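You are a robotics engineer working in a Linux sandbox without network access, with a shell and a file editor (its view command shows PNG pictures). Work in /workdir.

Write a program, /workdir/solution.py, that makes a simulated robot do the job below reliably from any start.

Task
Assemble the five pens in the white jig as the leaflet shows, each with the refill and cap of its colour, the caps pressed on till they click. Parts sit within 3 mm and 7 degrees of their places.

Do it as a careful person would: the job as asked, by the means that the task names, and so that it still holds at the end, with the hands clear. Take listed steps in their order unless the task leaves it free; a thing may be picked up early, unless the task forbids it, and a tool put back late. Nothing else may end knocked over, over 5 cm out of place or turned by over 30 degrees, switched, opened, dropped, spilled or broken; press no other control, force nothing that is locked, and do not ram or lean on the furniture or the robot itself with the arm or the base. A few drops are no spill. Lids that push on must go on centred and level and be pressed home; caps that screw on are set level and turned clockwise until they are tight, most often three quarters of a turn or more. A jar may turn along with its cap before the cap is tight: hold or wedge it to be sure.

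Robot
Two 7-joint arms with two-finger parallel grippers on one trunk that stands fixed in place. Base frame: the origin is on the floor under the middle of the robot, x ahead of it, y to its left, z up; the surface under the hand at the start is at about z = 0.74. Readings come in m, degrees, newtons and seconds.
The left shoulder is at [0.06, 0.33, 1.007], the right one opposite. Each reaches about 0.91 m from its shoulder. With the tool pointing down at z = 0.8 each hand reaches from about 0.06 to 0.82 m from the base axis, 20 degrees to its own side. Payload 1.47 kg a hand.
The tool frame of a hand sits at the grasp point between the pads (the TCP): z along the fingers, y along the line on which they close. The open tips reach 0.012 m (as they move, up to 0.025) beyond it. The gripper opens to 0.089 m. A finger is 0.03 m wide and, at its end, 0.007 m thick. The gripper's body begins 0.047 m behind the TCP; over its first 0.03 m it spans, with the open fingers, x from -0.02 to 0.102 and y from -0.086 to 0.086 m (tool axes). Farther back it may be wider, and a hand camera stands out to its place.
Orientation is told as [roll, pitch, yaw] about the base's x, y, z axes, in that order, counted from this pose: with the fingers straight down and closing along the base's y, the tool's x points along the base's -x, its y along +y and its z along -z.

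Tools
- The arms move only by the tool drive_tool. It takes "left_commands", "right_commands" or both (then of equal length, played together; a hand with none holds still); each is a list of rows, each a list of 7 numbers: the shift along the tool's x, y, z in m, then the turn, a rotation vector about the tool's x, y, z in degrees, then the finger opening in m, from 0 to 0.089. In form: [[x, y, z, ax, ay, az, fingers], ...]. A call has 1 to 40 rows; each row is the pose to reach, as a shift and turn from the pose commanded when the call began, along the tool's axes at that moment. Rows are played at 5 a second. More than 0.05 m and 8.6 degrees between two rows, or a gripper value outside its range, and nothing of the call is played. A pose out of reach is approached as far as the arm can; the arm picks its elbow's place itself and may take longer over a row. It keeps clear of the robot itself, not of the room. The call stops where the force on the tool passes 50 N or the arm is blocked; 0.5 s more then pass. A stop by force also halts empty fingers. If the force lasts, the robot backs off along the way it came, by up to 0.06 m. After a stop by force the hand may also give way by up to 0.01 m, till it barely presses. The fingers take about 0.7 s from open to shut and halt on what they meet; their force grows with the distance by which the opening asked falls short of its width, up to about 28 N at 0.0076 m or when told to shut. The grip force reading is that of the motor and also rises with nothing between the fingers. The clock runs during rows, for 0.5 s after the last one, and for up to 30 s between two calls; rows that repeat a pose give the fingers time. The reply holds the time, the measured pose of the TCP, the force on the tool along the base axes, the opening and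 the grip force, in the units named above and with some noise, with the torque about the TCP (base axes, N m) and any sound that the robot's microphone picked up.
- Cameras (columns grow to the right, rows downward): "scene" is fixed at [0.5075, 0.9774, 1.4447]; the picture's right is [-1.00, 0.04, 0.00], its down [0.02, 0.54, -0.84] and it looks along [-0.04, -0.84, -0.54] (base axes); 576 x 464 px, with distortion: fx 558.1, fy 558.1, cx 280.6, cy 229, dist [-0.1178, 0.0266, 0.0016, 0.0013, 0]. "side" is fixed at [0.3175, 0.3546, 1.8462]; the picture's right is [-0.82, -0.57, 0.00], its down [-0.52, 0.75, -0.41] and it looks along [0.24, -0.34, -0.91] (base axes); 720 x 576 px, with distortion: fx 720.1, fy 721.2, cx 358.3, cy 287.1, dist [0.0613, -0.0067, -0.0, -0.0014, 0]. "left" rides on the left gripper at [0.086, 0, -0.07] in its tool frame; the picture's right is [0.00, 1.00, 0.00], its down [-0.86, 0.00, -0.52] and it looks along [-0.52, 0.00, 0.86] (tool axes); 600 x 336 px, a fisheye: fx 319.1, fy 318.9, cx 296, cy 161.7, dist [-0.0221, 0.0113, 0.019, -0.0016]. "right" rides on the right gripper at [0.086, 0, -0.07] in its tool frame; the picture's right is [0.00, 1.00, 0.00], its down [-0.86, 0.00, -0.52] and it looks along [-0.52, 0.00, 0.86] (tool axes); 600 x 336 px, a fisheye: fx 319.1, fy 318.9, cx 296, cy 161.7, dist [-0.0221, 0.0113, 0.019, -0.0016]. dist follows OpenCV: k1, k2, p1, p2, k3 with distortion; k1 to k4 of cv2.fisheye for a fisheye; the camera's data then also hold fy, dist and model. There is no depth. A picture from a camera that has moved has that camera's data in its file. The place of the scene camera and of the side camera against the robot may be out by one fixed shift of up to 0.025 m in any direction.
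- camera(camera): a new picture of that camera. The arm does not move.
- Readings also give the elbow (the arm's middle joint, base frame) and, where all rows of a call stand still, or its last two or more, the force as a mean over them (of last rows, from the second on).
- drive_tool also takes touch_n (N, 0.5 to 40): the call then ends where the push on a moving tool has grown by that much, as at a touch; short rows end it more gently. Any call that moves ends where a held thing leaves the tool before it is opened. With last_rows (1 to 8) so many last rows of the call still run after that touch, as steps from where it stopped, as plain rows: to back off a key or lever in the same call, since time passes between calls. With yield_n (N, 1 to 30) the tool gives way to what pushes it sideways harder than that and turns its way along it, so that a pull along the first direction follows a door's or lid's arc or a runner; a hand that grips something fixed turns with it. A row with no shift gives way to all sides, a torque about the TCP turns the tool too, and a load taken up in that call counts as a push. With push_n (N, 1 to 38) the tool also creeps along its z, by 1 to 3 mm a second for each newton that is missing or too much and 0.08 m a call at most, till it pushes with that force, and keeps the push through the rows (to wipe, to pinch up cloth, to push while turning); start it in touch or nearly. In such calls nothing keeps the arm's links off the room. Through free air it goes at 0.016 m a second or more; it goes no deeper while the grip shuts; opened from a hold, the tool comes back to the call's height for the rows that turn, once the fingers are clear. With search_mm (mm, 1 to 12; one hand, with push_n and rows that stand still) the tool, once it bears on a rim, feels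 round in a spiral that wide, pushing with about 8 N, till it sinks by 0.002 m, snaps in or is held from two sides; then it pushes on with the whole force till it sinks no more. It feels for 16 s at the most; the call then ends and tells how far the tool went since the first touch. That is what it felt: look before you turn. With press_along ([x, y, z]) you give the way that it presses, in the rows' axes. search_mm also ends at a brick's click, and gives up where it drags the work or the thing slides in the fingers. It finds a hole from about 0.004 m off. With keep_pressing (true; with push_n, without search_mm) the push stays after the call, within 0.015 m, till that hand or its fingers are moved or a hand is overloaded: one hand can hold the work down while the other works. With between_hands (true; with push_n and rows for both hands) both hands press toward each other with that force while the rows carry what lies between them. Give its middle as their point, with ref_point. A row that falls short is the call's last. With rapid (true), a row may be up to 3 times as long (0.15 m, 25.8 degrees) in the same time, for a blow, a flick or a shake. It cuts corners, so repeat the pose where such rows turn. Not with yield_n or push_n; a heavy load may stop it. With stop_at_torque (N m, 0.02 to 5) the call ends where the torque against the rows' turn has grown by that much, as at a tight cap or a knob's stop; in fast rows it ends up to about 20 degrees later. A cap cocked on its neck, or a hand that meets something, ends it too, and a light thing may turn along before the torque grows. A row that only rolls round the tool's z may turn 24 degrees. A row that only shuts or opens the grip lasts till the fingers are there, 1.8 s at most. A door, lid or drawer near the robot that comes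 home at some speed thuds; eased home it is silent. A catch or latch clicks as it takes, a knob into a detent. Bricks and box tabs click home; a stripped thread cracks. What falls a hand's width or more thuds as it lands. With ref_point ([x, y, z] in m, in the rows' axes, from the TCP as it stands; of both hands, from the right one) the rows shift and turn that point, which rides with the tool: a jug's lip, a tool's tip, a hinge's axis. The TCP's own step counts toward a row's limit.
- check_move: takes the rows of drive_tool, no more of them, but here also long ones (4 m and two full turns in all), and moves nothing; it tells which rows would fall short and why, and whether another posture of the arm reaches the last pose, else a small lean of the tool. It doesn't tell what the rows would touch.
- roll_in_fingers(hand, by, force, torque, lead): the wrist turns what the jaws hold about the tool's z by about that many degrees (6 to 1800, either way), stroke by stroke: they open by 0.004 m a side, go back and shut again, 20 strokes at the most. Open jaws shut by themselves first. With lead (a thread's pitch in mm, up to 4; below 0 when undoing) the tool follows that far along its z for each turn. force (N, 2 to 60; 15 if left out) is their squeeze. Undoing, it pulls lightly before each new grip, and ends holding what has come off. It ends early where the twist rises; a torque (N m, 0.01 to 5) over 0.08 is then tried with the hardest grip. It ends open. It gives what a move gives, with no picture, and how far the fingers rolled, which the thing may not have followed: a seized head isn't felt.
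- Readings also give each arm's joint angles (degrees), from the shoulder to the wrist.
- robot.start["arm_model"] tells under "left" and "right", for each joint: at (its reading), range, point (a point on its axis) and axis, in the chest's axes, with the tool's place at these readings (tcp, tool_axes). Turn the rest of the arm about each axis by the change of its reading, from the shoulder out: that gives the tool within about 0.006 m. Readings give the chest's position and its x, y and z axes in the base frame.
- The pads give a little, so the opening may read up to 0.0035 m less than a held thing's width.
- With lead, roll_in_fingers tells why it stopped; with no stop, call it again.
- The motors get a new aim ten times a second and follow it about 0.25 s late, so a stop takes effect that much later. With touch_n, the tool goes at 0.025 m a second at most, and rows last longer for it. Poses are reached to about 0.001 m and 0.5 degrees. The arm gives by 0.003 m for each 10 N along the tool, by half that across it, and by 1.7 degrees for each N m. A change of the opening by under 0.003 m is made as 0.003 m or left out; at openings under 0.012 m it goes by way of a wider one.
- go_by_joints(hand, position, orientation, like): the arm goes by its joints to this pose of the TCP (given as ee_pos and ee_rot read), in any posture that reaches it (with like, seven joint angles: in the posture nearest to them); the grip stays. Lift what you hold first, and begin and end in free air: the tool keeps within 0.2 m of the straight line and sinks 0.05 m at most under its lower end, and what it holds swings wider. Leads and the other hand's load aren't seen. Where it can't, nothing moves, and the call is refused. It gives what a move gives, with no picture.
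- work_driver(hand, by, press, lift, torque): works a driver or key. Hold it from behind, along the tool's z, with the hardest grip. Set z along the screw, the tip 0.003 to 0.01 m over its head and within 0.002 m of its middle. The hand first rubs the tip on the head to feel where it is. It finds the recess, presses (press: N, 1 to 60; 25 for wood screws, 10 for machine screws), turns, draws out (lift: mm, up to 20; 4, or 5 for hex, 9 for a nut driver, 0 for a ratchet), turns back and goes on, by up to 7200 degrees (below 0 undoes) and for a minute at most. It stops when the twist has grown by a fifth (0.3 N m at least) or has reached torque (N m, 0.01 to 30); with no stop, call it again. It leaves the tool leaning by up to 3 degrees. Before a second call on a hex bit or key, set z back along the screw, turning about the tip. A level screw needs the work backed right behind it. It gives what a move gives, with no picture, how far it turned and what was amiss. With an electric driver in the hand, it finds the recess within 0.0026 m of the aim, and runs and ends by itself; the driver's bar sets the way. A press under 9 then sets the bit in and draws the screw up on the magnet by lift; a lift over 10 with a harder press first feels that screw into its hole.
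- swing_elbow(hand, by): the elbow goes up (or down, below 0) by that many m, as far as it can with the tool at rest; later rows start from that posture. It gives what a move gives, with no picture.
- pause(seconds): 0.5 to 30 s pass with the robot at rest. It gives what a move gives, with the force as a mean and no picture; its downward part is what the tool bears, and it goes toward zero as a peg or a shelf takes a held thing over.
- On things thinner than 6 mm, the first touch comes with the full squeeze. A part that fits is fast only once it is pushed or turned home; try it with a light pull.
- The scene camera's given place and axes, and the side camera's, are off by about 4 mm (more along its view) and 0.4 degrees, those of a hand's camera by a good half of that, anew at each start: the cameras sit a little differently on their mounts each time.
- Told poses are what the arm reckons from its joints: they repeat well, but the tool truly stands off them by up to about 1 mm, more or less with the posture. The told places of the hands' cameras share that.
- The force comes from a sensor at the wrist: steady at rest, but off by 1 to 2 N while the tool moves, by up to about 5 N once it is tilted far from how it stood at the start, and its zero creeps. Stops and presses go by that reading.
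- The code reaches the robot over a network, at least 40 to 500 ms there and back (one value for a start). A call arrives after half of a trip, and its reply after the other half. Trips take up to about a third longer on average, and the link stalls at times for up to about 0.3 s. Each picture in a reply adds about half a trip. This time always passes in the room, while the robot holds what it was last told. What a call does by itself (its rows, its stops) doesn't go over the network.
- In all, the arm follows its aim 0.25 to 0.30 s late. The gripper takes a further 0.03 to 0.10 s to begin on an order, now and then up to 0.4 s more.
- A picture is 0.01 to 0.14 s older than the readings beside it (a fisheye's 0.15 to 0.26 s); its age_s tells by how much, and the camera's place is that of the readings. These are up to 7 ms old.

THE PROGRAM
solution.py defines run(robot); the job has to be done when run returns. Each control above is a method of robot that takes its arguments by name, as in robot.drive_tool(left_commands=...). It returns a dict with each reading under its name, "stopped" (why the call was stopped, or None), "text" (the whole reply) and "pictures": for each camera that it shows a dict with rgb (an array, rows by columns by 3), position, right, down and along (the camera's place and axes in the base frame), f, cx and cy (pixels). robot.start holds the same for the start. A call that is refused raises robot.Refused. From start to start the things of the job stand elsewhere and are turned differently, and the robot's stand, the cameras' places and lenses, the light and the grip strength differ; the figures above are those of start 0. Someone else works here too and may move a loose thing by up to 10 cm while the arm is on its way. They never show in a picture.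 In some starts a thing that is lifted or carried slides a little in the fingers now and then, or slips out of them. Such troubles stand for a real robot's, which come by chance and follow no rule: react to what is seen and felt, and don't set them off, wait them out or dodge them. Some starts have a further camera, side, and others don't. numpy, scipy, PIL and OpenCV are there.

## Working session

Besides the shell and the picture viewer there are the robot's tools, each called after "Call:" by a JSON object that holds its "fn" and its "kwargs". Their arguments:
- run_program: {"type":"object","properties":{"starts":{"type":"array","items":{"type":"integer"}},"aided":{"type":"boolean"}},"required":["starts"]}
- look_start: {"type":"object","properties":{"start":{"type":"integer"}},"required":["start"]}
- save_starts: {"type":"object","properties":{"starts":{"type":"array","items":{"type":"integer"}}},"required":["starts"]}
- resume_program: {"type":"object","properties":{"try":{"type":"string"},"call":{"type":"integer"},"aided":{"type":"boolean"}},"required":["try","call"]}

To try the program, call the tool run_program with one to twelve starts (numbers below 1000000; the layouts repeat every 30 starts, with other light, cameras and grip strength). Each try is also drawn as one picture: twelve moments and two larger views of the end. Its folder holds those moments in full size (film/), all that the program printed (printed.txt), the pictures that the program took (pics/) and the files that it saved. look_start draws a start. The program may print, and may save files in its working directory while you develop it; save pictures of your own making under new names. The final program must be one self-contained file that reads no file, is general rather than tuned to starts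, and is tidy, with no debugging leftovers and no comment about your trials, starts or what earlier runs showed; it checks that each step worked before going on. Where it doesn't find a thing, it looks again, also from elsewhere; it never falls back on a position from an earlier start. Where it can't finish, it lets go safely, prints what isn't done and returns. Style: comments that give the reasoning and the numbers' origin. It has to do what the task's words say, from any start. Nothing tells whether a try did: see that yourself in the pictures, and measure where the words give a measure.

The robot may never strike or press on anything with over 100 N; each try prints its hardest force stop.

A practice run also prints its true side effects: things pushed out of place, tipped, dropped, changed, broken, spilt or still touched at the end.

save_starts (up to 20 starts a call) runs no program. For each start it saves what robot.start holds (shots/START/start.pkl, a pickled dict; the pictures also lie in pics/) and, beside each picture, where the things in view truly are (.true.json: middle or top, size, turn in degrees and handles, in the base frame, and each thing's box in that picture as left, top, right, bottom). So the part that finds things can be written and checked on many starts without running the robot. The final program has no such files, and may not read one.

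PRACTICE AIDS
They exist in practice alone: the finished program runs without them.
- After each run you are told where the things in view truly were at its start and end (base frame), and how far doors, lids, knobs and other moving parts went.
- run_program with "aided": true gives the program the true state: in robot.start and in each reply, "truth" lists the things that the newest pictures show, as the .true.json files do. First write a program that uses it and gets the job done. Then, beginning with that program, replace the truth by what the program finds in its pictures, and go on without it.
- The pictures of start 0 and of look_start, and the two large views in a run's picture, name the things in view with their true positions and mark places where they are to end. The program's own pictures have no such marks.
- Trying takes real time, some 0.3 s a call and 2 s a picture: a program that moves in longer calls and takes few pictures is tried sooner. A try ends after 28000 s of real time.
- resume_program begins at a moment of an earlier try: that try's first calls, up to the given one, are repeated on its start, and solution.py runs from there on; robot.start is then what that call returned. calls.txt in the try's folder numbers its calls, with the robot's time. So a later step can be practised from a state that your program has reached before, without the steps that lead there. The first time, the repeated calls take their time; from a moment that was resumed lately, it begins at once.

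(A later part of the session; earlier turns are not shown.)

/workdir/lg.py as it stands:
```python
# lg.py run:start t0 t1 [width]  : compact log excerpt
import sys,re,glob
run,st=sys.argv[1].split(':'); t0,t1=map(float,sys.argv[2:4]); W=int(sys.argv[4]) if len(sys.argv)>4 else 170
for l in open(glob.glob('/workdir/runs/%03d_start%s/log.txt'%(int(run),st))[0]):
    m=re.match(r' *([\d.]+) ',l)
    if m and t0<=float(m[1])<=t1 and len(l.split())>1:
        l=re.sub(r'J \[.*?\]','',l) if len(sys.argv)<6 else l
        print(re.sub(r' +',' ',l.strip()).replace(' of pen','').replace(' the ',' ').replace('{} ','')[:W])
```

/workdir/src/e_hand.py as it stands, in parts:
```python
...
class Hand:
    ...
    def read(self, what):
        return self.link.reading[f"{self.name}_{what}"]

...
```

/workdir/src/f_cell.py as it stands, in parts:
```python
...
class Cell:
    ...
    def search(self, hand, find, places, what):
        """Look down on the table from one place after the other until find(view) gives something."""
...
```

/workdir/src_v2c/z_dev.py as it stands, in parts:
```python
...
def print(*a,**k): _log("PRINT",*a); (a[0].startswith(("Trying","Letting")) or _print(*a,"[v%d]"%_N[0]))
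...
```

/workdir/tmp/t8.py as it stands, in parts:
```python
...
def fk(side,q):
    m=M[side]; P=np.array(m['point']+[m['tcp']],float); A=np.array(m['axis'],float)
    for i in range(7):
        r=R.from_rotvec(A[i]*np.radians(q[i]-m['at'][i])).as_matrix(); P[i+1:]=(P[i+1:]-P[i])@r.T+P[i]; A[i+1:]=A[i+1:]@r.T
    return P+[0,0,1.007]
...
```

```bash
cd /workdir; python3 lg.py 028:65 1036 1830 170 | grep -E "follow|find|seek|shove|rolling|pushing|plan|touch" | cut -c1-210
```

```text
1132.0 seek cap 2 -> True cap 2[loose mid [ 0.5923 -0.2084 0.761 ] ax [-0.92 -0.38 0. ]] (26.3s)
1132.0 plan cap 2 -> (63.13, right, Hold(foot [56.5 0. 5.9] lean 105.0 side 0.0 st 45), 0.005, -157.6, None) (0.7s)
1132.0 pushing cap 2 -> None (0.0s)
1132.0 rolling cap 2 -> (right, Pose([ 0.5997 -0.2173 0.7928] p0 y-68), Pose([ 0.4641 -0.2244 0.7928] p0 y-68), 0.0025) (0.6s)
1148.0 drive dr 17 {'touch_n': 3} [0.5999, -0.217, 0.7928] [-0.3, -0.2, -67.8] F [1.3, 0.5, 0.7] op 0.0 stopped in row 15 (right hand): force on tool changed by as mu
1152.2 drive dr 31 {'touch_n': 10} [0.5306, -0.2217, 0.7913] [-0.1, 0.2, -67.3] F [-0.6, 0.3, 4.8] op 0.0 stopped in row 17 (right hand): force on tool changed by as mu
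1152.2 shove cap 2 -> None (0.0s)
1171.3 follow -> False [ 0.587 -0.219 -1.1149] (1.5s)
1183.2 find -> True [ 0.5573 -0.2257 0.2133] (0.7s)
1186.7 follow -> True [ 0.5568 -0.2249 -0.0754] (0.5s)
1217.5 seek cap 2 -> True cap 2[loose mid [ 0.5598 -0.2129 0.761 ] ax [-0.93 -0.37 0. ]] (11.8s)
1217.5 plan cap 2 -> (74.95, right, Hold(foot [56.5 0. 5.9] lean 105.0 side 0.0 st 45), 0.005, -158.1, None) (0.8s)
1217.5 rolling cap 2 -> (right, Pose([ 0.5683 -0.2246 0.7928] p0 y-68), Pose([ 0.4149 -0.2311 0.7928] p0 y-68), 0.0025) (0.4s)
1238.4 drive dr 17 {'touch_n': 3} [0.5683, -0.2245, 0.7921] [0.3, 0.0, -68.3] F [1.6, -0.1, 1.0] op 0.0 stopped in row 15 (right hand): force on tool changed by as mu
1246.0 drive dr 34 {'touch_n': 10} [0.4152, -0.2315, 0.79] [0.0, 0.0, -67.9] F [1.4, 0.2, 0.5] op 0.0
1246.0 shove cap 2 -> None (0.0s)
1264.9 follow -> True [ 0.522 -0.2277 0.6171] (1.4s)
1295.1 seek cap 2 -> True cap 2[loose mid [ 0.5271 -0.219 0.761 ] ax [-0.96 -0.28 0. ]] (10.0s)
1295.1 plan cap 2 -> (77.52, right, Hold(foot [56.5 0. 5.9] lean 105.0 side 0.0 st 45), 0.005, -163.7, None) (1.0s)
1295.1 pushing cap 2 -> (right, Pose([ 0.5683 -0.2244 0.7788] p0 y-90), Pose([ 0.5053 -0.2242 0.7788] p0 y-90), -0.001) (0.5s)
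1312.3 drive dr 17 {'touch_n': 3} [0.5686, -0.2248, 0.7782] [-0.1, -0.1, -90.3] F [1.5, 0.0, 0.8] op 0.0 stopped in row 15 (right hand): force on tool changed by as mu
1316.3 drive dr 16 {'touch_n': 10} [0.505, -0.2239, 0.7793] [-0.1, -0.1, -90.3] F [1.4, 0.0, 0.4] op 0.0
1316.3 shove cap 2 -> None (0.0s)
1335.9 follow -> False [ 0.522 -0.2277 0.6171] (1.5s)
1347.8 find -> True [ 0.5108 -0.2234 1.4153] (0.7s)
1351.2 follow -> True [ 0.5105 -0.223 1.1191] (0.4s)
1381.8 seek cap 2 -> True cap 2[loose mid [ 0.4672 -0.2144 0.761 ] ax [-0.99 -0.16 -0. ]] (11.5s)
1381.8 plan cap 2 -> (inf, None, None, None, None, None) (0.9s)
1381.8 rolling cap 2 -> (right, Pose([ 0.4623 -0.2294 0.7928] p0 y-81), Pose([ 0.3112 -0.202 0.7928] p0 y-81), 0.0025) (0.5s)
1402.3 drive dr 17 {'touch_n': 3} [0.4626, -0.2296, 0.7926] [-0.1, 0.0, -81.0] F [1.5, 0.3, 1.1] op 0.0 stopped in row 15 (right hand): force on tool changed by as mu
1409.9 drive dr 34 {'touch_n': 10} [0.3112, -0.2019, 0.7899] [-0.1, 0.0, -81.0] F [1.7, -0.1, 1.1] op 0.0
1409.9 shove cap 2 -> None (0.0s)
1459.8 seek cap 2 -> True cap 2[loose mid [ 0.4617 -0.2204 0.761 ] ax [-1. 0.08 -0. ]] (7.5s)
1459.8 plan cap 2 -> (75.39, right, Hold(foot [-15.8 0. 45. ] lean -45.0 side 0.0 st 36), 0.005, -4.535, None) (1.1s)
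1459.8 pushing cap 2 -> (right, Pose([ 0.5031 -0.2228 0.7788] p0 y-90), Pose([ 0.3701 -0.2224 0.7788] p0 y-90), -0.001) (0.4s)
1475.7 drive dr 17 {'touch_n': 3} [0.5038, -0.2236, 0.785] [0.2, -0.2, -90.1] F [0.9, -0.1, 1.3] op 0.0 stopped in row 12 (right hand): force on tool changed by as mu
1495.3 follow -> True [ 0.5034 -0.2231 1.5106] (1.3s)
1547.3 follow -> True [ 0.5032 -0.223 1.4659] (1.5s)
1599.5 follow -> True [ 0.5032 -0.2234 1.6035] (1.3s)
1707.9 follow -> True [ 0.5991 0.1791 -13.5604] (2.8s)
1735.0 seek cap 2 -> True cap 2[loose mid [ 0.4617 -0.2202 0.761 ] ax [-1. 0.08 -0. ]] (63.8s)
1735.0 plan cap 2 -> (74.81, left, Hold(foot [ 3.5 0. 22.8] lean -60.0 side 0.0 st 9), 0.005, -364.6, None) (1.2s)
1735.0 rolling cap 2 -> (left, Pose([ 0.4539 -0.2256 0.7928] p0 y-95), Pose([ 0.3074 -0.2137 0.7928] p0 y-95), 0.0025) (1.2s)
1753.2 drive dr 17 {'touch_n': 3} [0.4529, -0.2282, 0.7903] [0.0, 0.1, -94.7] F [1.5, 0.0, 1.0] op 0.0 stopped in row 17 (left hand): force on tool changed by as muc
1760.6 drive dr 33 {'touch_n': 10} [0.3072, -0.216, 0.7902] [0.3, 0.2, -94.8] F [3.3, -0.6, 4.3] op 0.0
1760.6 shove cap 2 -> None (0.0s)
1817.8 seek cap 2 -> True cap 2[loose mid [ 0.3284 -0.2106 0.7613] ax [-1. 0.09 -0. ]] (8.4s)
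1817.8 plan cap 2 -> (32.31, right, Hold(foot [ 7.3 0. 36.5] lean 45.0 side 0.0 st 24), 0.01, -185.2, -5) (0.2s)
```

View /workdir/runs/028_start65/film.png

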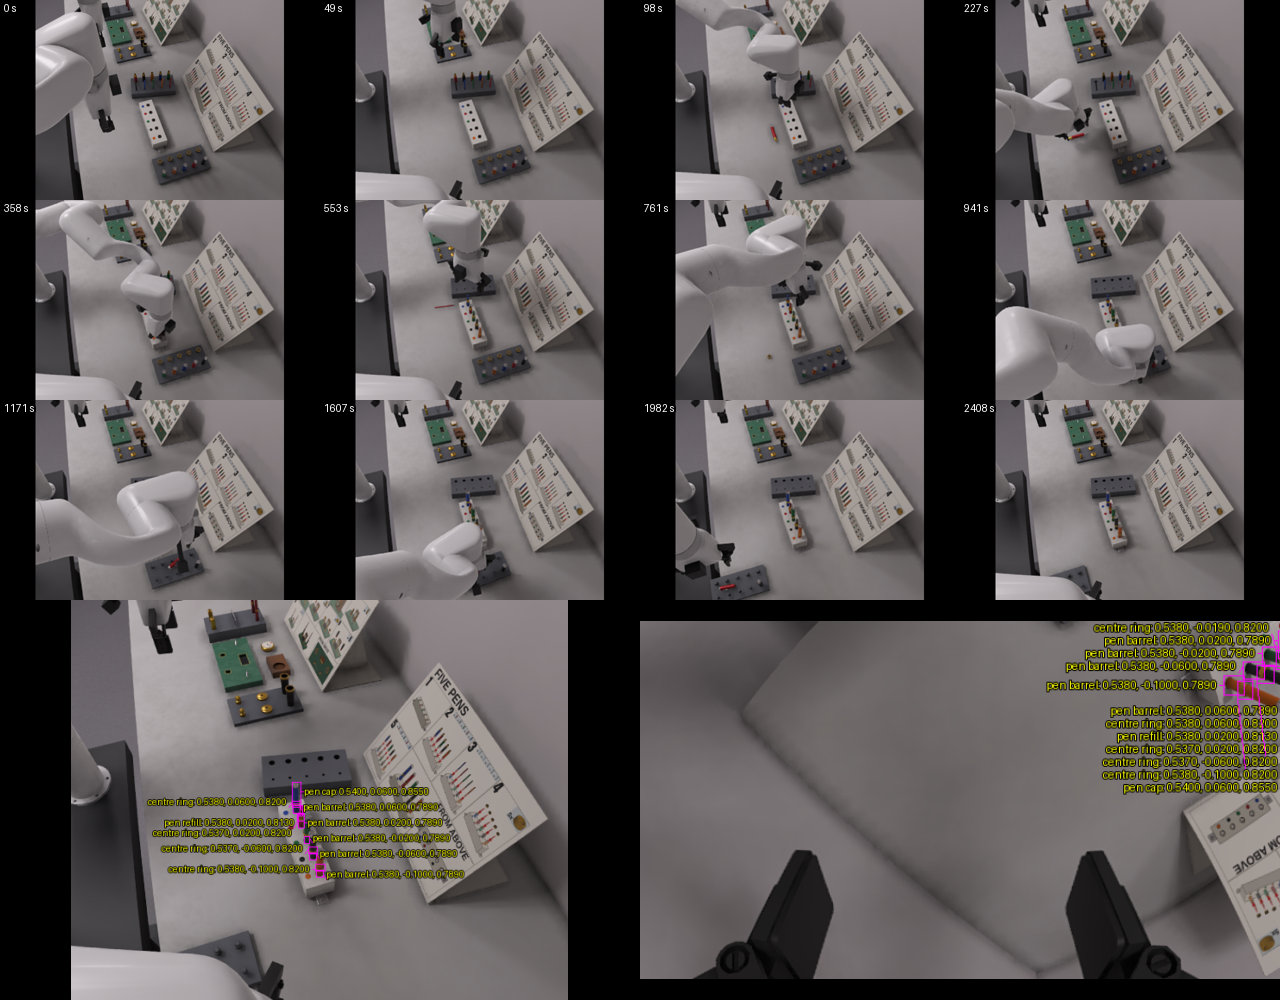

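```bash
cd /workdir; cat > tmp/t10.py <<'E'
import sys; sys.path.insert(0,'/workdir/tmp')
from t8 import *
np.set_printoptions(suppress=True,precision=3,linewidth=200)
for q in ([63,-61,-30,181,-83,55,99],[72,-54,-52,181,-53,53,-12],[62,-65,-22,172,-22,73,-73],[63,-66,-20,168,-20,77,-73],[23,-34,-7,132,-4,82,-150]):
    P=fk('right',q); print(P[2:5].round(3).tolist(),np.linalg.norm(P[4]-P[0]).round(3))
A=[]
for d in sorted(glob.glob('/workdir/runs/02[3-8]_start*/log.txt')):
    out=[]
    for l in open(d):
        m=re.search(r'^ *([\d.]+) .*? \[([-\d., ]+)\] \[([-\d., ]+)\].*J \[(.*?)\]',l)
        if m:
            q=np.array(m[4].split(),float); p=np.array(m[2].split(','),float)
            s=min(('left','right'),key=lambda s:np.linalg.norm(fk(s,q)[-1]-p)); P=fk(s,q); out.append((P[2:4,0].min(),np.linalg.norm(P[4]-P[0]),q[3],float(m[1]),*p,float(m[3].split(',')[1])))
    if out and min(out)[0]<-0.105: print(d[14:27],np.array(min(out)).round(3))
    A+=out
A=np.array(A)
for lo in np.arange(0.1,0.5,0.03):
    k=(A[:,1]>=lo)&(A[:,1]<lo+0.03)
    if k.any(): print('%.2f'%lo,k.sum(),A[k,0].min().round(3),A[k,2].max())
E
python3 tmp/t10.py
cat > tmp/pc.py <<'E'
import re,glob
for d in sorted(glob.glob('/workdir/runs/02[0-9]_start*/log.txt')):
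    L=open(d).read().split('\n')
    for i,l in enumerate(L):
        m=re.search(r'plan the (\w+) of pen \d -> \(([\d.]+|inf),',l)
        if m and float(m[2])>48:
            nxt=next((x for x in L[i+1:] if re.search(r' (TROUBLE|shove|set_held|put_down|twist) ',x)),'')
            print(d[14:27],l[:7],m[1],m[2],nxt[7:60])
E
python3 tmp/pc.py | grep -v "start65" | awk '{print}' | cut -c1-100
```

```text
[[-0.056, -0.558, 1.149], [-0.023, -0.551, 1.189], [0.159, -0.272, 1.076]] 0.134
[[-0.013, -0.556, 1.179], [0.032, -0.55, 1.205], [0.179, -0.278, 1.039]] 0.134
[[-0.065, -0.565, 1.131], [-0.038, -0.556, 1.175], [0.166, -0.272, 1.141]] 0.18
[[-0.062, -0.569, 1.126], [-0.036, -0.559, 1.171], [0.166, -0.272, 1.168]] 0.201
[[-0.091, -0.394, 1.25], [-0.049, -0.383, 1.279], [0.286, -0.281, 1.307]] 0.379
023_start14/l [  -0.127    0.253  158.    1366.8      0.377    0.078    0.979   45.   ]
023_start18/l [ -0.197   0.283 152.    410.6     0.346   0.032   0.98   45.6  ]
025_start21/l [ -0.119   0.278 153.    653.9     0.327   0.03    0.98   44.9  ]
025_start26/l [ -0.108   0.379 132.     52.2     0.359  -0.4     1.06   -0.4  ]
026_start48/l [  -0.108    0.379  132.    1121.7      0.359   -0.401    1.06    -0.2  ]
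028_start65/l [  -0.22     0.258  157.    1969.9      0.202   -0.206    0.98    -0.2  ]
028_start66/l [ -0.108   0.283 152.    738.6     0.412   0.1     0.98   44.6  ]
028_start68/l [  -0.19     0.273  154.    1292.4      0.377   -0.071    0.98    43.3  ]
028_start69/l [ -0.132   0.283 152.    518.1     0.366   0.03    0.98   45.2  ]
028_start71/l [ -0.132   0.298 149.    519.7     0.405   0.168   0.979  45.2  ]
028_start74/l [ -0.177   0.242 160.    320.9     0.347   0.073   0.98   44.9  ]
0.13 26 -0.143 181.0
0.16 2 -0.065 175.0
0.19 15 -0.144 169.0
0.22 55 -0.19 164.0
0.25 127 -0.22 158.0
0.28 201 -0.197 152.0
0.31 365 -0.13 146.0
0.34 859 -0.129 140.0
0.37 1513 -0.108 133.0
0.40 1545 -0.13 127.0
0.43 2039 -0.04 120.0
0.46 2017 0.029 113.0
0.49 3412 0.053 105.0
020_start11/l  492.2  barrel 77.37 TROUBLE the fingers met something above the barrel of
020_start11/l  568.3  barrel 74.95 put_down -> None  (0.0s)
020_start12/l  673.7  refill 52.54 TROUBLE the left hand did not reach [0.641 0.05  0.88
020_start12/l  733.5  refill 51.84 TROUBLE the refill of pen 2 has slipped out of the fi
020_start12/l 1116.6  ring 86.87 TROUBLE the fingers met something above the ring of p
020_start12/l 1188.0  ring 92.04 TROUBLE the fingers missed the ring of pen 3
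020_start12/l 1267.4  ring 88.48 TROUBLE the fingers met something above the ring of p
020_start12/l 1338.5  ring 93.4 TROUBLE the fingers missed the ring of pen 3
020_start12/l 1564.9  ring 81.24 TROUBLE the fingers met something above the ring of p
020_start12/l 1637.4  ring 81.08 TROUBLE the fingers met something above the ring of p
020_start12/l 1709.8  ring 85.69 TROUBLE the fingers met something above the ring of p
020_start12/l 1780.5  ring 91.09 TROUBLE the fingers met something above the ring of p
020_start12/l 1853.7  ring 91.68 TROUBLE the fingers met something above the ring of p
020_start12/l 1926.8  ring 87 TROUBLE the fingers met something above the ring of p
020_start12/l 1996.7  ring 92.19 TROUBLE the fingers met something above the ring of p
020_start7/lo  954.6  cap 52.64 put_down -> None  (0.0s)
020_start7/lo 1611.2  cap 111.3 TROUBLE the fingers met something above the cap of pe
020_start9/lo 1079.0  ring 69.86 TROUBLE the ring of pen 1 is not where it was
020_start9/lo 1139.6  ring 69.9 TROUBLE the fingers met something above the ring of p
020_start9/lo 1204.8  ring 72.68 TROUBLE the ring of pen 1 is not where it was
020_start9/lo 1268.2  ring 82.49 TROUBLE the ring of pen 1 is not where it was
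020_start9/lo 1329.3  ring 81.16 TROUBLE the ring of pen 1 is not where it was
022_start11/l  218.3  barrel inf put_down -> None  (0.0s)
022_start11/l  295.9  barrel inf put_down -> None  (0.0s)
022_start11/l  362.7  barrel inf put_down -> None  (0.0s)
022_start11/l  429.6  barrel inf put_down -> None  (0.0s)
022_start2/lo  936.5  cap inf set_held -> None  (0.5s)
022_start2/lo  998.2  cap inf set_held -> None  (0.5s)
022_start2/lo 1054.0  cap inf set_held -> None  (0.5s)
022_start2/lo 1109.7  cap inf set_held -> None  (0.5s)
022_start2/lo 1165.6  cap inf set_held -> None  (0.5s)
022_start2/lo 1221.2  cap inf set_held -> None  (0.5s)
022_start2/lo 1277.2  cap inf set_held -> None  (0.5s)
022_start2/lo 1332.6  cap inf set_held -> None  (0.5s)
022_start2/lo 1387.0  cap inf set_held -> None  (0.5s)
022_start2/lo 1441.8  cap inf set_held -> None  (0.5s)
022_start2/lo 1496.6  cap inf set_held -> None  (0.5s)
022_start2/lo 1551.6  cap inf set_held -> None  (0.5s)
022_start2/lo 1606.4  cap inf set_held -> None  (0.5s)
022_start2/lo 1660.5  cap inf set_held -> None  (0.5s)
022_start2/lo 1715.5  cap inf set_held -> None  (0.5s)
022_start24/l  633.4  refill inf TROUBLE no hand can get at the refill of pen 5
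022_start24/l  718.9  refill inf TROUBLE no hand can get at the refill of pen 5
022_start24/l  804.1  refill inf TROUBLE no hand can get at the refill of pen 5
022_start24/l  889.4  refill inf TROUBLE no hand can get at the refill of pen 5
022_start24/l  979.8  refill inf TROUBLE no hand can get at the refill of pen 5
022_start24/l 1064.1  refill inf TROUBLE no hand can get at the refill of pen 5
022_start24/l 1124.0  refill inf put_down -> None  (0.0s)
022_start7/lo  779.4  ring 102 set_held -> None  (0.5s)
022_start9/lo 1233.1  cap 83.18 set_held -> None  (0.9s)
022_start9/lo 1335.1  cap 61.95 set_held -> None  (0.9s)
022_start9/lo 1446.5  cap 72.67 set_held -> None  (0.9s)
022_start9/lo 1558.7  cap 59.02 set_held -> None  (0.9s)
023_start15/l 1163.1  cap 53.91 TROUBLE the fingers met something above the cap of pe
023_start15/l 1238.7  cap 50.78 TROUBLE the fingers met something above the cap of pe
023_start15/l 1563.3  cap 51.84 TROUBLE the fingers met something above the cap of pe
023_start15/l 1917.5  cap 55.86 put_down -> None  (0.0s)
023_start17/l 1328.6  cap 50.22 put_down -> None  (0.0s)
023_start19/l  484.7  refill 65.41 shove the refill of pen 3 -> None  (0.0s)
023_start28/l  318.7  barrel inf shove the barrel of pen 3 -> None  (0.0s)
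025_start25/l  435.4  refill inf shove the refill of pen 1 -> None  (0.0s)
025_start25/l  506.4  refill inf TROUBLE no hand can get at the refill of pen 1
025_start25/l  552.5  refill inf TROUBLE no hand can get at the refill of pen 1
025_start25/l  783.1  refill inf shove the refill of pen 1 -> None  (0.0s)
025_start25/l 1093.2  refill inf shove the refill of pen 1 -> None  (0.0s)
025_start25/l 1401.0  refill inf TROUBLE no hand can get at the refill of pen 1
025_start25/l 1461.5  refill inf TROUBLE no hand can get at the refill of pen 1
025_start25/l 1715.5  refill inf shove the refill of pen 1 -> None  (0.0s)
025_start25/l 2078.7  refill inf TROUBLE no hand can get at the refill of pen 1
025_start25/l 2140.9  refill inf TROUBLE no hand can get at the refill of pen 1
025_start25/l 2478.4  refill inf TROUBLE no hand can get at the refill of pen 1
025_start25/l 2533.2  refill inf TROUBLE no hand can get at the refill of pen 1
025_start25/l 2801.5  refill inf TROUBLE no hand can get at the refill of pen 1
025_start25/l 2855.6  refill inf TROUBLE no hand can get at the refill of pen 1
025_start25/l 3168.8  refill inf TROUBLE no hand can get at the refill of pen 1
025_start26/l  260.8  barrel inf shove the barrel of pen 5 -> None  (0.0s)
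025_start26/l  338.4  barrel inf shove the barrel of pen 5 -> None  (0.0s)
025_start26/l  727.4  barrel inf shove the barrel of pen 5 -> None  (0.0s)
025_start26/l  815.5  barrel inf shove the barrel of pen 5 -> None  (0.0s)
025_start26/l 1280.0  barrel inf shove the barrel of pen 5 -> None  (0.0s)
025_start26/l 1371.3  barrel inf shove the barrel of pen 5 -> None  (0.0s)
025_start26/l 1845.9  barrel inf shove the barrel of pen 5 -> None  (0.0s)
025_start26/l 1937.2  barrel inf shove the barrel of pen 5 -> None  (0.0s)
025_start26/l 2352.6  barrel inf shove the barrel of pen 5 -> None  (0.0s)
025_start27/l  420.8  refill inf shove the refill of pen 3 -> None  (0.0s)
025_start27/l  876.7  ring 64.55 TROUBLE the right hand did not reach [ 0.76  -0.154  
025_start27/l  964.6  ring 71.4 set_held -> None  (0.6s)
026_start18/l 1123.7  cap inf shove the cap of pen 1 -> None  (0.0s)
026_start18/l 1202.9  cap inf shove the cap of pen 1 -> None  (0.0s)
026_start18/l 1267.7  cap inf shove the cap of pen 1 -> None  (0.0s)
026_start18/l 1348.5  cap inf shove the cap of pen 1 -> None  (0.0s)
026_start32/l  905.8  refill 84.28 shove the refill of pen 4 -> None  (0.0s)
026_start32/l  990.0  refill 55.43 put_down -> None  (0.0s)
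028_start71/l 1026.0  cap 58.53 put_down -> None  (0.0s)
028_start73/l  784.9  ring inf shove the ring of pen 3 -> None  (0.0s)
```

View /workdir/runs/028_start67/film.png

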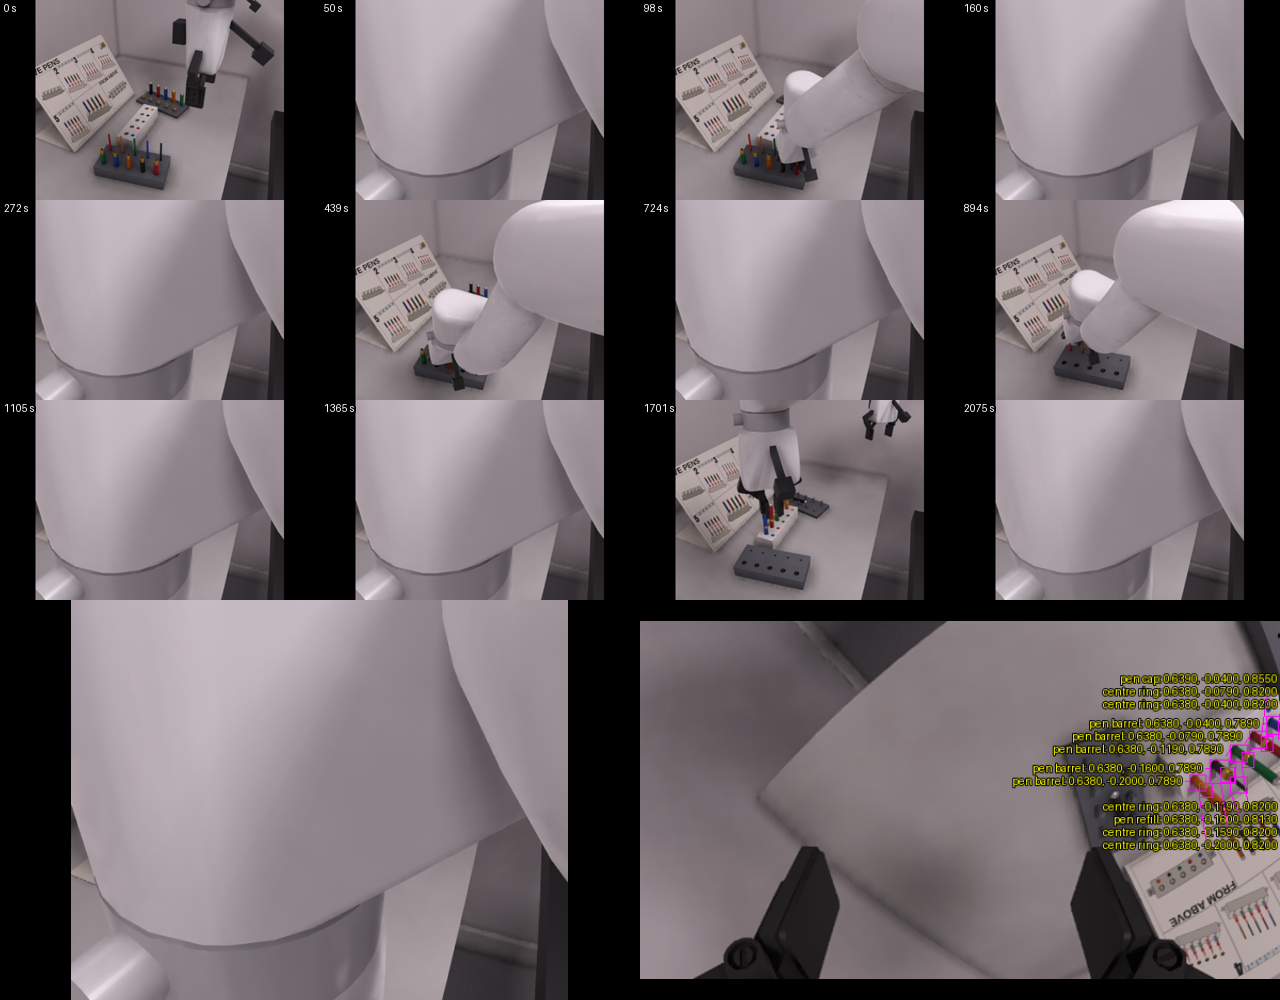

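```bash
cd /workdir; cat > tmp/t11.py <<'E'
import sys; sys.path.insert(0,'/workdir/tmp')
from t8 import *
np.set_printoptions(suppress=True,precision=3,linewidth=200)
for d in sorted(glob.glob('/workdir/runs/02[6-8]_start*/log.txt')):
    last={}; n=0
    for l in open(d):
        m=re.search(r'^ *([\d.]+) .*? (\w\w) (\d+) \{.*? \[([-\d., ]+)\] \[([-\d., ]+)\].*J \[(.*?)\]',l)
        if m:
            q=np.array(m[6].split(),float); p=np.array(m[4].split(','),float)
            s=min(('left','right'),key=lambda s:np.linalg.norm(fk(s,q)[-1]-p)); P=fk(s,q); y=abs(P[3,1])
            if y>0.42 and last.get(s,(0,))[0]<0.45 and n<5: n+=1; print(d[14:25],s,m[1],m[2],m[3],'y %.2f <- %.2f'%(y,last.get(s,(0,))[0]),'dist %.2f'%np.linalg.norm(P[4]-P[0]),p,m[5],q,'from',last.get(s,(0,0,0))[1:])
            last[s]=(y,p.round(2).tolist(),m[5])
E
python3 tmp/t11.py; python3 lg.py 028:67 1390 1900 200 | grep -E "strays|look" | cut -c1-200 | head -50
```

```text
026_start31 left 250.0 dr 34 y 0.43 <- 0.26 dist 0.44 [0.629 0.18  0.886] -0.1, -45.0, -70.0 [-45.  32.  55. 117.  33.  29.  84.] from ([0.5, 0.17, 0.98], '0.2, 44.8, -139.6')
026_start31 left 251.7 dr 3 y 0.43 <- 0.43 dist 0.45 [0.632 0.178 0.873] 0.3, -43.9, -70.3 [-43.  33.  53. 116.  32.  28.  85.] from ([0.63, 0.18, 0.89], '-0.1, -45.0, -70.0')
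026_start31 left 255.8 dr 18 y 0.44 <- 0.43 dist 0.44 [0.631 0.179 0.829] -0.1, -43.5, -69.5 [-41.  39.  52. 117.  30.  23.  83.] from ([0.63, 0.18, 0.87], '0.3, -43.9, -70.3')
026_start31 left 256.9 dr 1 y 0.44 <- 0.44 dist 0.44 [0.631 0.179 0.829] -0.1, -43.5, -69.5 [-41.  39.  52. 117.  30.  23.  83.] from ([0.63, 0.18, 0.83], '-0.1, -43.5, -69.5')
026_start31 left 258.6 dr 5 y 0.43 <- 0.44 dist 0.44 [0.63  0.179 0.872] 0.1, -43.5, -69.6 [-43.  33.  53. 117.  31.  27.  86.] from ([0.63, 0.18, 0.83], '-0.1, -43.5, -69.5')
026_start32 left 345.0 dr 10 y 0.53 <- 0.32 dist 0.39 [0.426 0.229 0.98 ] 0.0, -0.1, 55.0 [-86.  48. 119. 130. -41.  81. -74.] from ([0.61, 0.03, 0.98], '-0.2, 0.1, 41.1')
026_start32 right 495.1 dr 8 y 0.43 <- 0.20 dist 0.40 [ 0.429 -0.169  0.98 ] 0.3, 0.2, 93.3 [ 87. -25. -56. 127. -22.  69. 129.] from ([0.61, -0.17, 0.98], '-0.1, 0.0, 86.5')
026_start32 right 499.2 dr 16 y 0.49 <- 0.43 dist 0.41 [ 0.429 -0.17   0.98 ] -0.2, 0.0, -176.8 [104. -42. -65. 126. -38.  77.  52.] from ([0.43, -0.17, 0.98], '0.3, 0.2, 93.3')
028_start62 left 631.7 dr 9 y 0.43 <- 0.20 dist 0.38 [0.429 0.232 0.98 ] 0.4, 0.0, -35.4 [ 64. -25. -43. 132. -18.  68. 175.] from ([0.59, 0.11, 0.94], '-0.1, -0.2, -42.2')
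028_start62 left 636.4 dr 15 y 0.44 <- 0.40 dist 0.38 [0.429 0.231 0.98 ] 0.0, -0.1, -125.0 [ 71. -28. -49. 132. -22.  69.  89.] from ([0.43, 0.23, 0.98], '0.3, 0.1, -35.4')
028_start62 left 641.4 dr 16 y 0.42 <- 0.39 dist 0.38 [0.429 0.232 0.98 ] -0.1, 0.0, 145.0 [ 62. -24. -42. 132. -17.  67.  -5.] from ([0.43, 0.23, 0.98], '-0.1, -0.1, -124.9')
028_start62 left 645.3 dr 16 y 0.47 <- 0.42 dist 0.38 [0.429 0.232 0.98 ] 0.0, 0.3, 54.8 [ 80. -34. -56. 131. -28.  72. -86.] from ([0.43, 0.23, 0.98], '-0.1, 0.0, 145.0')
028_start65 right 1416.7 dr 15 y 0.44 <- 0.38 dist 0.30 [ 0.31  -0.202  0.981] -0.1, -0.2, 7.0 [  44.  -40.  -14.  148.  -10.   71. -151.] from ([0.31, -0.2, 0.93], '0.1, 0.1, -81.0')
028_start65 right 1418.2 sw 0 y 0.44 <- 0.44 dist 0.30 [ 0.31  -0.202  0.98 ] -0.1, -0.2, 7.0 [  44.  -40.  -14.  148.  -10.   71. -151.] from ([0.31, -0.2, 0.98], '-0.1, -0.2, 7.0')
028_start65 right 1774.8 dr 9 y 0.43 <- 0.31 dist 0.30 [ 0.309 -0.214  0.98 ] -0.2, -0.1, 5.4 [  37.  -41.  -10.  149.   -7.   72. -154.] from ([0.5, -0.15, 1.06], '0.1, 0.1, -3.0')
028_start65 right 1776.3 sw 0 y 0.43 <- 0.43 dist 0.30 [ 0.309 -0.214  0.98 ] -0.2, -0.1, 5.4 [  37.  -41.  -10.  149.   -7.   72. -154.] from ([0.31, -0.21, 0.98], '-0.2, -0.1, 5.4')
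028_start65 right 1836.3 dr 19 y 0.55 <- 0.28 dist 0.13 [ 0.328 -0.212  0.891] -0.1, 44.6, 174.5 [ 63. -61. -30. 181. -83.  55.  99.] from ([0.33, -0.21, 0.98], '-0.1, -0.1, -148.6')
028_start66 right 967.6 dr 16 y 0.42 <- 0.39 dist 0.44 [ 0.378 -0.02   0.98 ] 0.0, 0.2, 24.5 [ 139.  -46.  -74.  117.  -44.   82. -126.] from ([0.38, -0.02, 0.98], '0.4, 0.0, -65.9')
028_start66 right 973.5 dr 4 y 0.42 <- 0.42 dist 0.45 [ 0.378 -0.02   1.   ] 0.0, 0.2, 24.5 [ 139.  -45.  -72.  115.  -43.   84. -126.] from ([0.38, -0.02, 0.98], '0.0, 0.2, 24.5')
028_start66 left 1054.1 dr 9 y 0.52 <- 0.36 dist 0.37 [0.378 0.181 0.979] -0.3, -0.1, 44.7 [-85.  48. 125. 135. -38.  80. -76.] from ([0.54, 0.03, 0.93], '0.2, -0.4, 37.4')
028_start66 left 1100.8 dr 16 y 0.42 <- 0.40 dist 0.50 [0.53  0.066 0.899] 0.0, -0.2, 40.3 [-33.  59.  88. 102. -60.  82. -73.] from ([0.53, 0.07, 0.94], '0.1, 0.0, 130.8')
028_start66 right 1142.8 dr 8 y 0.42 <- 0.29 dist 0.34 [ 0.378 -0.221  0.979] -0.2, -0.2, 89.3 [ 49. -30. -26. 140. -14.  68. 122.] from ([0.56, -0.22, 0.98], '0.1, -0.1, 82.4')
028_start68 right 1219.6 dr 15 y 0.48 <- 0.27 dist 0.22 [ 0.254 -0.046  0.98 ] -0.6, 45.4, -163.4 [ 64. -46.   8. 165. -48.  41.  86.] from ([0.25, -0.04, 0.77], '0.4, 45.6, -162.7')
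028_start70 left 422.6 dr 11 y 0.44 <- 0.42 dist 0.41 [0.422 0.077 0.935] -0.3, -0.1, 34.9 [-53.  39. 101. 124. -41.  70. -79.] from ([0.42, 0.08, 0.8], '0.3, -0.2, 34.9')
028_start72 right 743.2 dr 10 y 0.43 <- 0.28 dist 0.36 [ 0.409 -0.163  0.935] -0.2, 0.0, 5.8 [  86.  -25.  -55.  136.  -23.   61. -141.] from ([0.41, -0.16, 0.8], '0.2, 0.3, 5.8')
028_start72 right 817.7 dr 10 y 0.43 <- 0.37 dist 0.31 [ 0.381 -0.304  0.934] -0.1, 0.1, -33.0 [  42.  -33.  -34.  147.  -20.   62. -125.] from ([0.38, -0.3, 0.8], '-0.1, 0.1, -33.0')
028_start74 left 1.2 sw 0 y 0.44 <- 0.00 dist 0.48 [0.532 0.397 1.02 ] 0.1, 0.0, 0.0 [  88.  -23.  -84.  108.  -24.   76. -170.] from (0, 0)
028_start74 left 350.3 dr 11 y 0.42 <- 0.34 dist 0.51 [0.63  0.393 0.871] -0.1, 0.1, -19.9 [-39.  31.  39.  99. -22.  58. 168.] from ([0.54, 0.16, 0.94], '0.2, 0.1, -39.8')
028_start74 left 351.9 dr 3 y 0.42 <- 0.42 dist 0.52 [0.63  0.394 0.872] -0.1, 0.1, -19.9 [-39.  31.  39.  98. -22.  58. 168.] from ([0.63, 0.39, 0.87], '-0.1, 0.1, -19.9')
028_start74 left 355.1 dr 13 y 0.43 <- 0.42 dist 0.51 [0.63  0.394 0.819] -0.1, 0.1, -20.0 [-38.  36.  37. 101. -26.  52. 170.] from ([0.63, 0.39, 0.87], '-0.1, 0.1, -19.9')
028_start74 left 356.6 dr 1 y 0.43 <- 0.43 dist 0.51 [0.63  0.394 0.819] -0.1, 0.1, -20.0 [-38.  36.  37. 101. -26.  52. 170.] from ([0.63, 0.39, 0.82], '-0.1, 0.1, -20.0')
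028_start75 right 986.5 dr 31 y 0.51 <- 0.35 dist 0.27 [ 0.469 -0.165  0.806] 0.0, 44.9, -113.9 [ 109.  -44. -101.  154.   25.   -4.  -95.] from ([0.47, -0.16, 0.98], '0.0, 0.2, 1.9')
028_start75 right 1206.7 dr 10 y 0.46 <- 0.18 dist 0.37 [ 0.427 -0.269  0.98 ] 0.0, 0.0, 79.4 [ 68. -32. -50. 133. -26.  71. 132.] from ([0.61, -0.07, 0.98], '-0.2, 0.1, 95.3')
028_start75 right 1212.5 dr 15 y 0.43 <- 0.39 dist 0.37 [ 0.427 -0.27   0.98 ] 0.0, 0.1, 169.3 [ 55. -26. -40. 134. -18.  68.  35.] from ([0.43, -0.27, 0.98], '0.1, 0.0, 79.4')
028_start75 right 1218.1 dr 16 y 0.44 <- 0.40 dist 0.37 [ 0.427 -0.27   0.981] -0.2, -0.2, -100.7 [ 61. -28. -45. 133. -21.  69. -52.] from ([0.43, -0.27, 0.98], '0.0, 0.1, 169.3')
028_start75 right 1224.0 dr 16 y 0.42 <- 0.39 dist 0.37 [ 0.427 -0.27   0.98 ] 0.2, 0.2, -11.0 [  54.  -26.  -40.  133.  -17.   68. -145.] from ([0.43, -0.27, 0.98], '-0.2, -0.2, -100.7')
1396.6 look 163 right [ 0.6371 -0.1626 0.9801] [-0.1, 0.2, -4.0]
1400.9 look 164 right [ 0.6373 -0.161 0.9797] [0.0, 0.0, -93.4]
1405.4 look 165 right [ 0.6378 -0.1618 0.9794] [-0.2, 0.0, 176.1]
1409.7 look 166 right [ 0.6373 -0.1616 0.9805] [-0.1, 0.1, 86.1]
1409.7 strays 163 [] (9.8s)
1422.5 look 167 right [ 0.6578 -0.1233 0.9798] [-0.1, 0.0, 89.1]
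1427.0 look 168 right [ 0.6581 -0.1222 0.98 ] [0.1, 0.0, 179.2]
1431.3 look 169 right [ 0.6582 -0.1225 0.98 ] [-0.1, -0.1, -90.9]
1435.8 look 170 right [ 0.6582 -0.1232 0.9804] [0.1, 0.1, -0.6]
1435.8 strays 167 [] (9.5s)
1448.1 look 171 right [ 0.6557 -0.3222 0.9796] [0.0, -0.1, -19.4]
1452.4 look 172 right [ 0.6561 -0.3229 0.9794] [0.0, 0.1, -109.4]
1456.7 look 173 right [ 0.6565 -0.3222 0.9801] [-0.1, -0.1, 161.0]
1461.2 look 174 right [ 0.656 -0.3223 0.9802] [-0.1, -0.1, 70.6]
1461.2 strays 171 ['the cap 4[lost mid [ 0.6298 -0.3172 0.761 ] ax [-0.99 0.12 -0. ]]', 'the cap 4[lost mid [ 0.6298 -0.3172 0.761 ] ax [-0.99 0.12 0. ]]'] (13.9s)
1478.7 look 175 right [ 0.6289 -0.3175 0.8164] [0.2, 0.3, 71.1]
1486.2 look 176 right [ 0.6298 -0.3167 0.8162] [0.4, 0.2, 161.5]
1493.5 look 177 right [ 0.6294 -0.3171 0.8461] [-0.1, -0.3, -108.7]
1500.6 look 178 right [ 0.6301 -0.3179 0.8159] [0.2, -0.3, -18.7]
1500.6 strays 175 [] (11.9s)
1517.9 look 179 right [ 0.6298 -0.3169 0.8158] [-0.1, -0.1, -18.7]
1525.6 look 180 right [ 0.6297 -0.3174 0.8459] [-0.1, 0.0, -108.6]
1532.9 look 181 right [ 0.6302 -0.3168 0.816 ] [0.1, 0.0, 161.0]
1540.4 look 182 right [ 0.6293 -0.3175 0.8152] [-0.2, -0.1, 71.4]
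1540.4 strays 179 [] (11.9s)
1558.4 look 183 right [ 0.4785 -0.1208 0.981 ] [0.1, 0.0, 96.2]
1562.9 look 184 right [ 0.4784 -0.1204 0.9798] [0.1, 0.0, -173.2]
1567.2 look 185 right [ 0.4783 -0.1207 0.9799] [-0.2, 0.0, -83.5]
1571.7 look 186 right [ 0.4782 -0.1208 0.98 ] [0.4, 0.1, 6.6]
1571.7 strays 183 [] (11.8s)
1586.3 look 187 right [ 0.4767 -0.3202 0.9805] [-0.3, -0.2, -18.7]
1590.8 look 188 right [ 0.4759 -0.3209 0.9803] [0.2, 0.2, -108.4]
1595.3 look 189 right [ 0.4757 -0.3207 0.9798] [-0.1, -0.2, 161.0]
1599.6 look 190 right [ 0.4762 -0.3206 0.9799] [0.0, 0.1, 71.4]
1599.6 strays 187 ['the cap 4[lost mid [ 0.6291 -0.3179 0.761 ] ax [-0.99 0.11 0. ]]', 'the cap 4[lost mid [ 0.6291 -0.3179 0.761 ] ax [-0.99 0.1 0. ]]', 'the cap 4[lost mid [ 0.6336 -0.1712 0.8073] a
1614.4 look 191 right [ 0.6297 -0.3178 0.8161] [0.0, 0.1, 71.3]
1621.7 look 192 right [ 0.6297 -0.3175 0.8159] [0.0, -0.1, 160.9]
1629.5 look 193 right [ 0.6292 -0.3183 0.846 ] [0.0, 0.3, -108.7]
1636.6 look 194 right [ 0.6283 -0.3176 0.8156] [-0.2, -0.1, -18.8]
1636.6 strays 191 [] (11.8s)
1653.4 look 195 right [ 0.6291 -0.3172 0.8158] [0.2, 0.2, -18.8]
1661.0 look 196 right [ 0.629 -0.3174 0.846 ] [-0.1, -0.2, -108.4]
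1668.3 look 197 right [ 0.6289 -0.3177 0.8159] [-0.1, -0.1, 161.0]
1675.8 look 198 right [ 0.6289 -0.3183 0.8155] [-0.2, 0.3, 71.4]
1675.8 strays 195 [] (12.6s)
1705.4 look 199 left [0.6604 0.0772 0.9802] [0.2, 0.0, -42.8]
1709.9 look 200 left [0.661 0.0777 0.9802] [-0.1, -0.4, -132.9]
1714.2 look 201 left [0.6593 0.0775 0.9799] [-0.1, 0.1, 137.1]
1718.4 look 202 left [0.6607 0.0781 0.9804] [-0.2, 0.2, 47.4]
1718.4 strays 199 ['the cap 4[lost mid [0.6414 0.0893 0.7705] ax [-0. 0. 1.]]', 'the cap 4[lost mid [0.563 0.0766 0.7705] ax [ 0. -0. 1.]]', 'the cap 4[lost mid [0.6023 0.0833 0.7795] ax [0.19 0.22 0.
```

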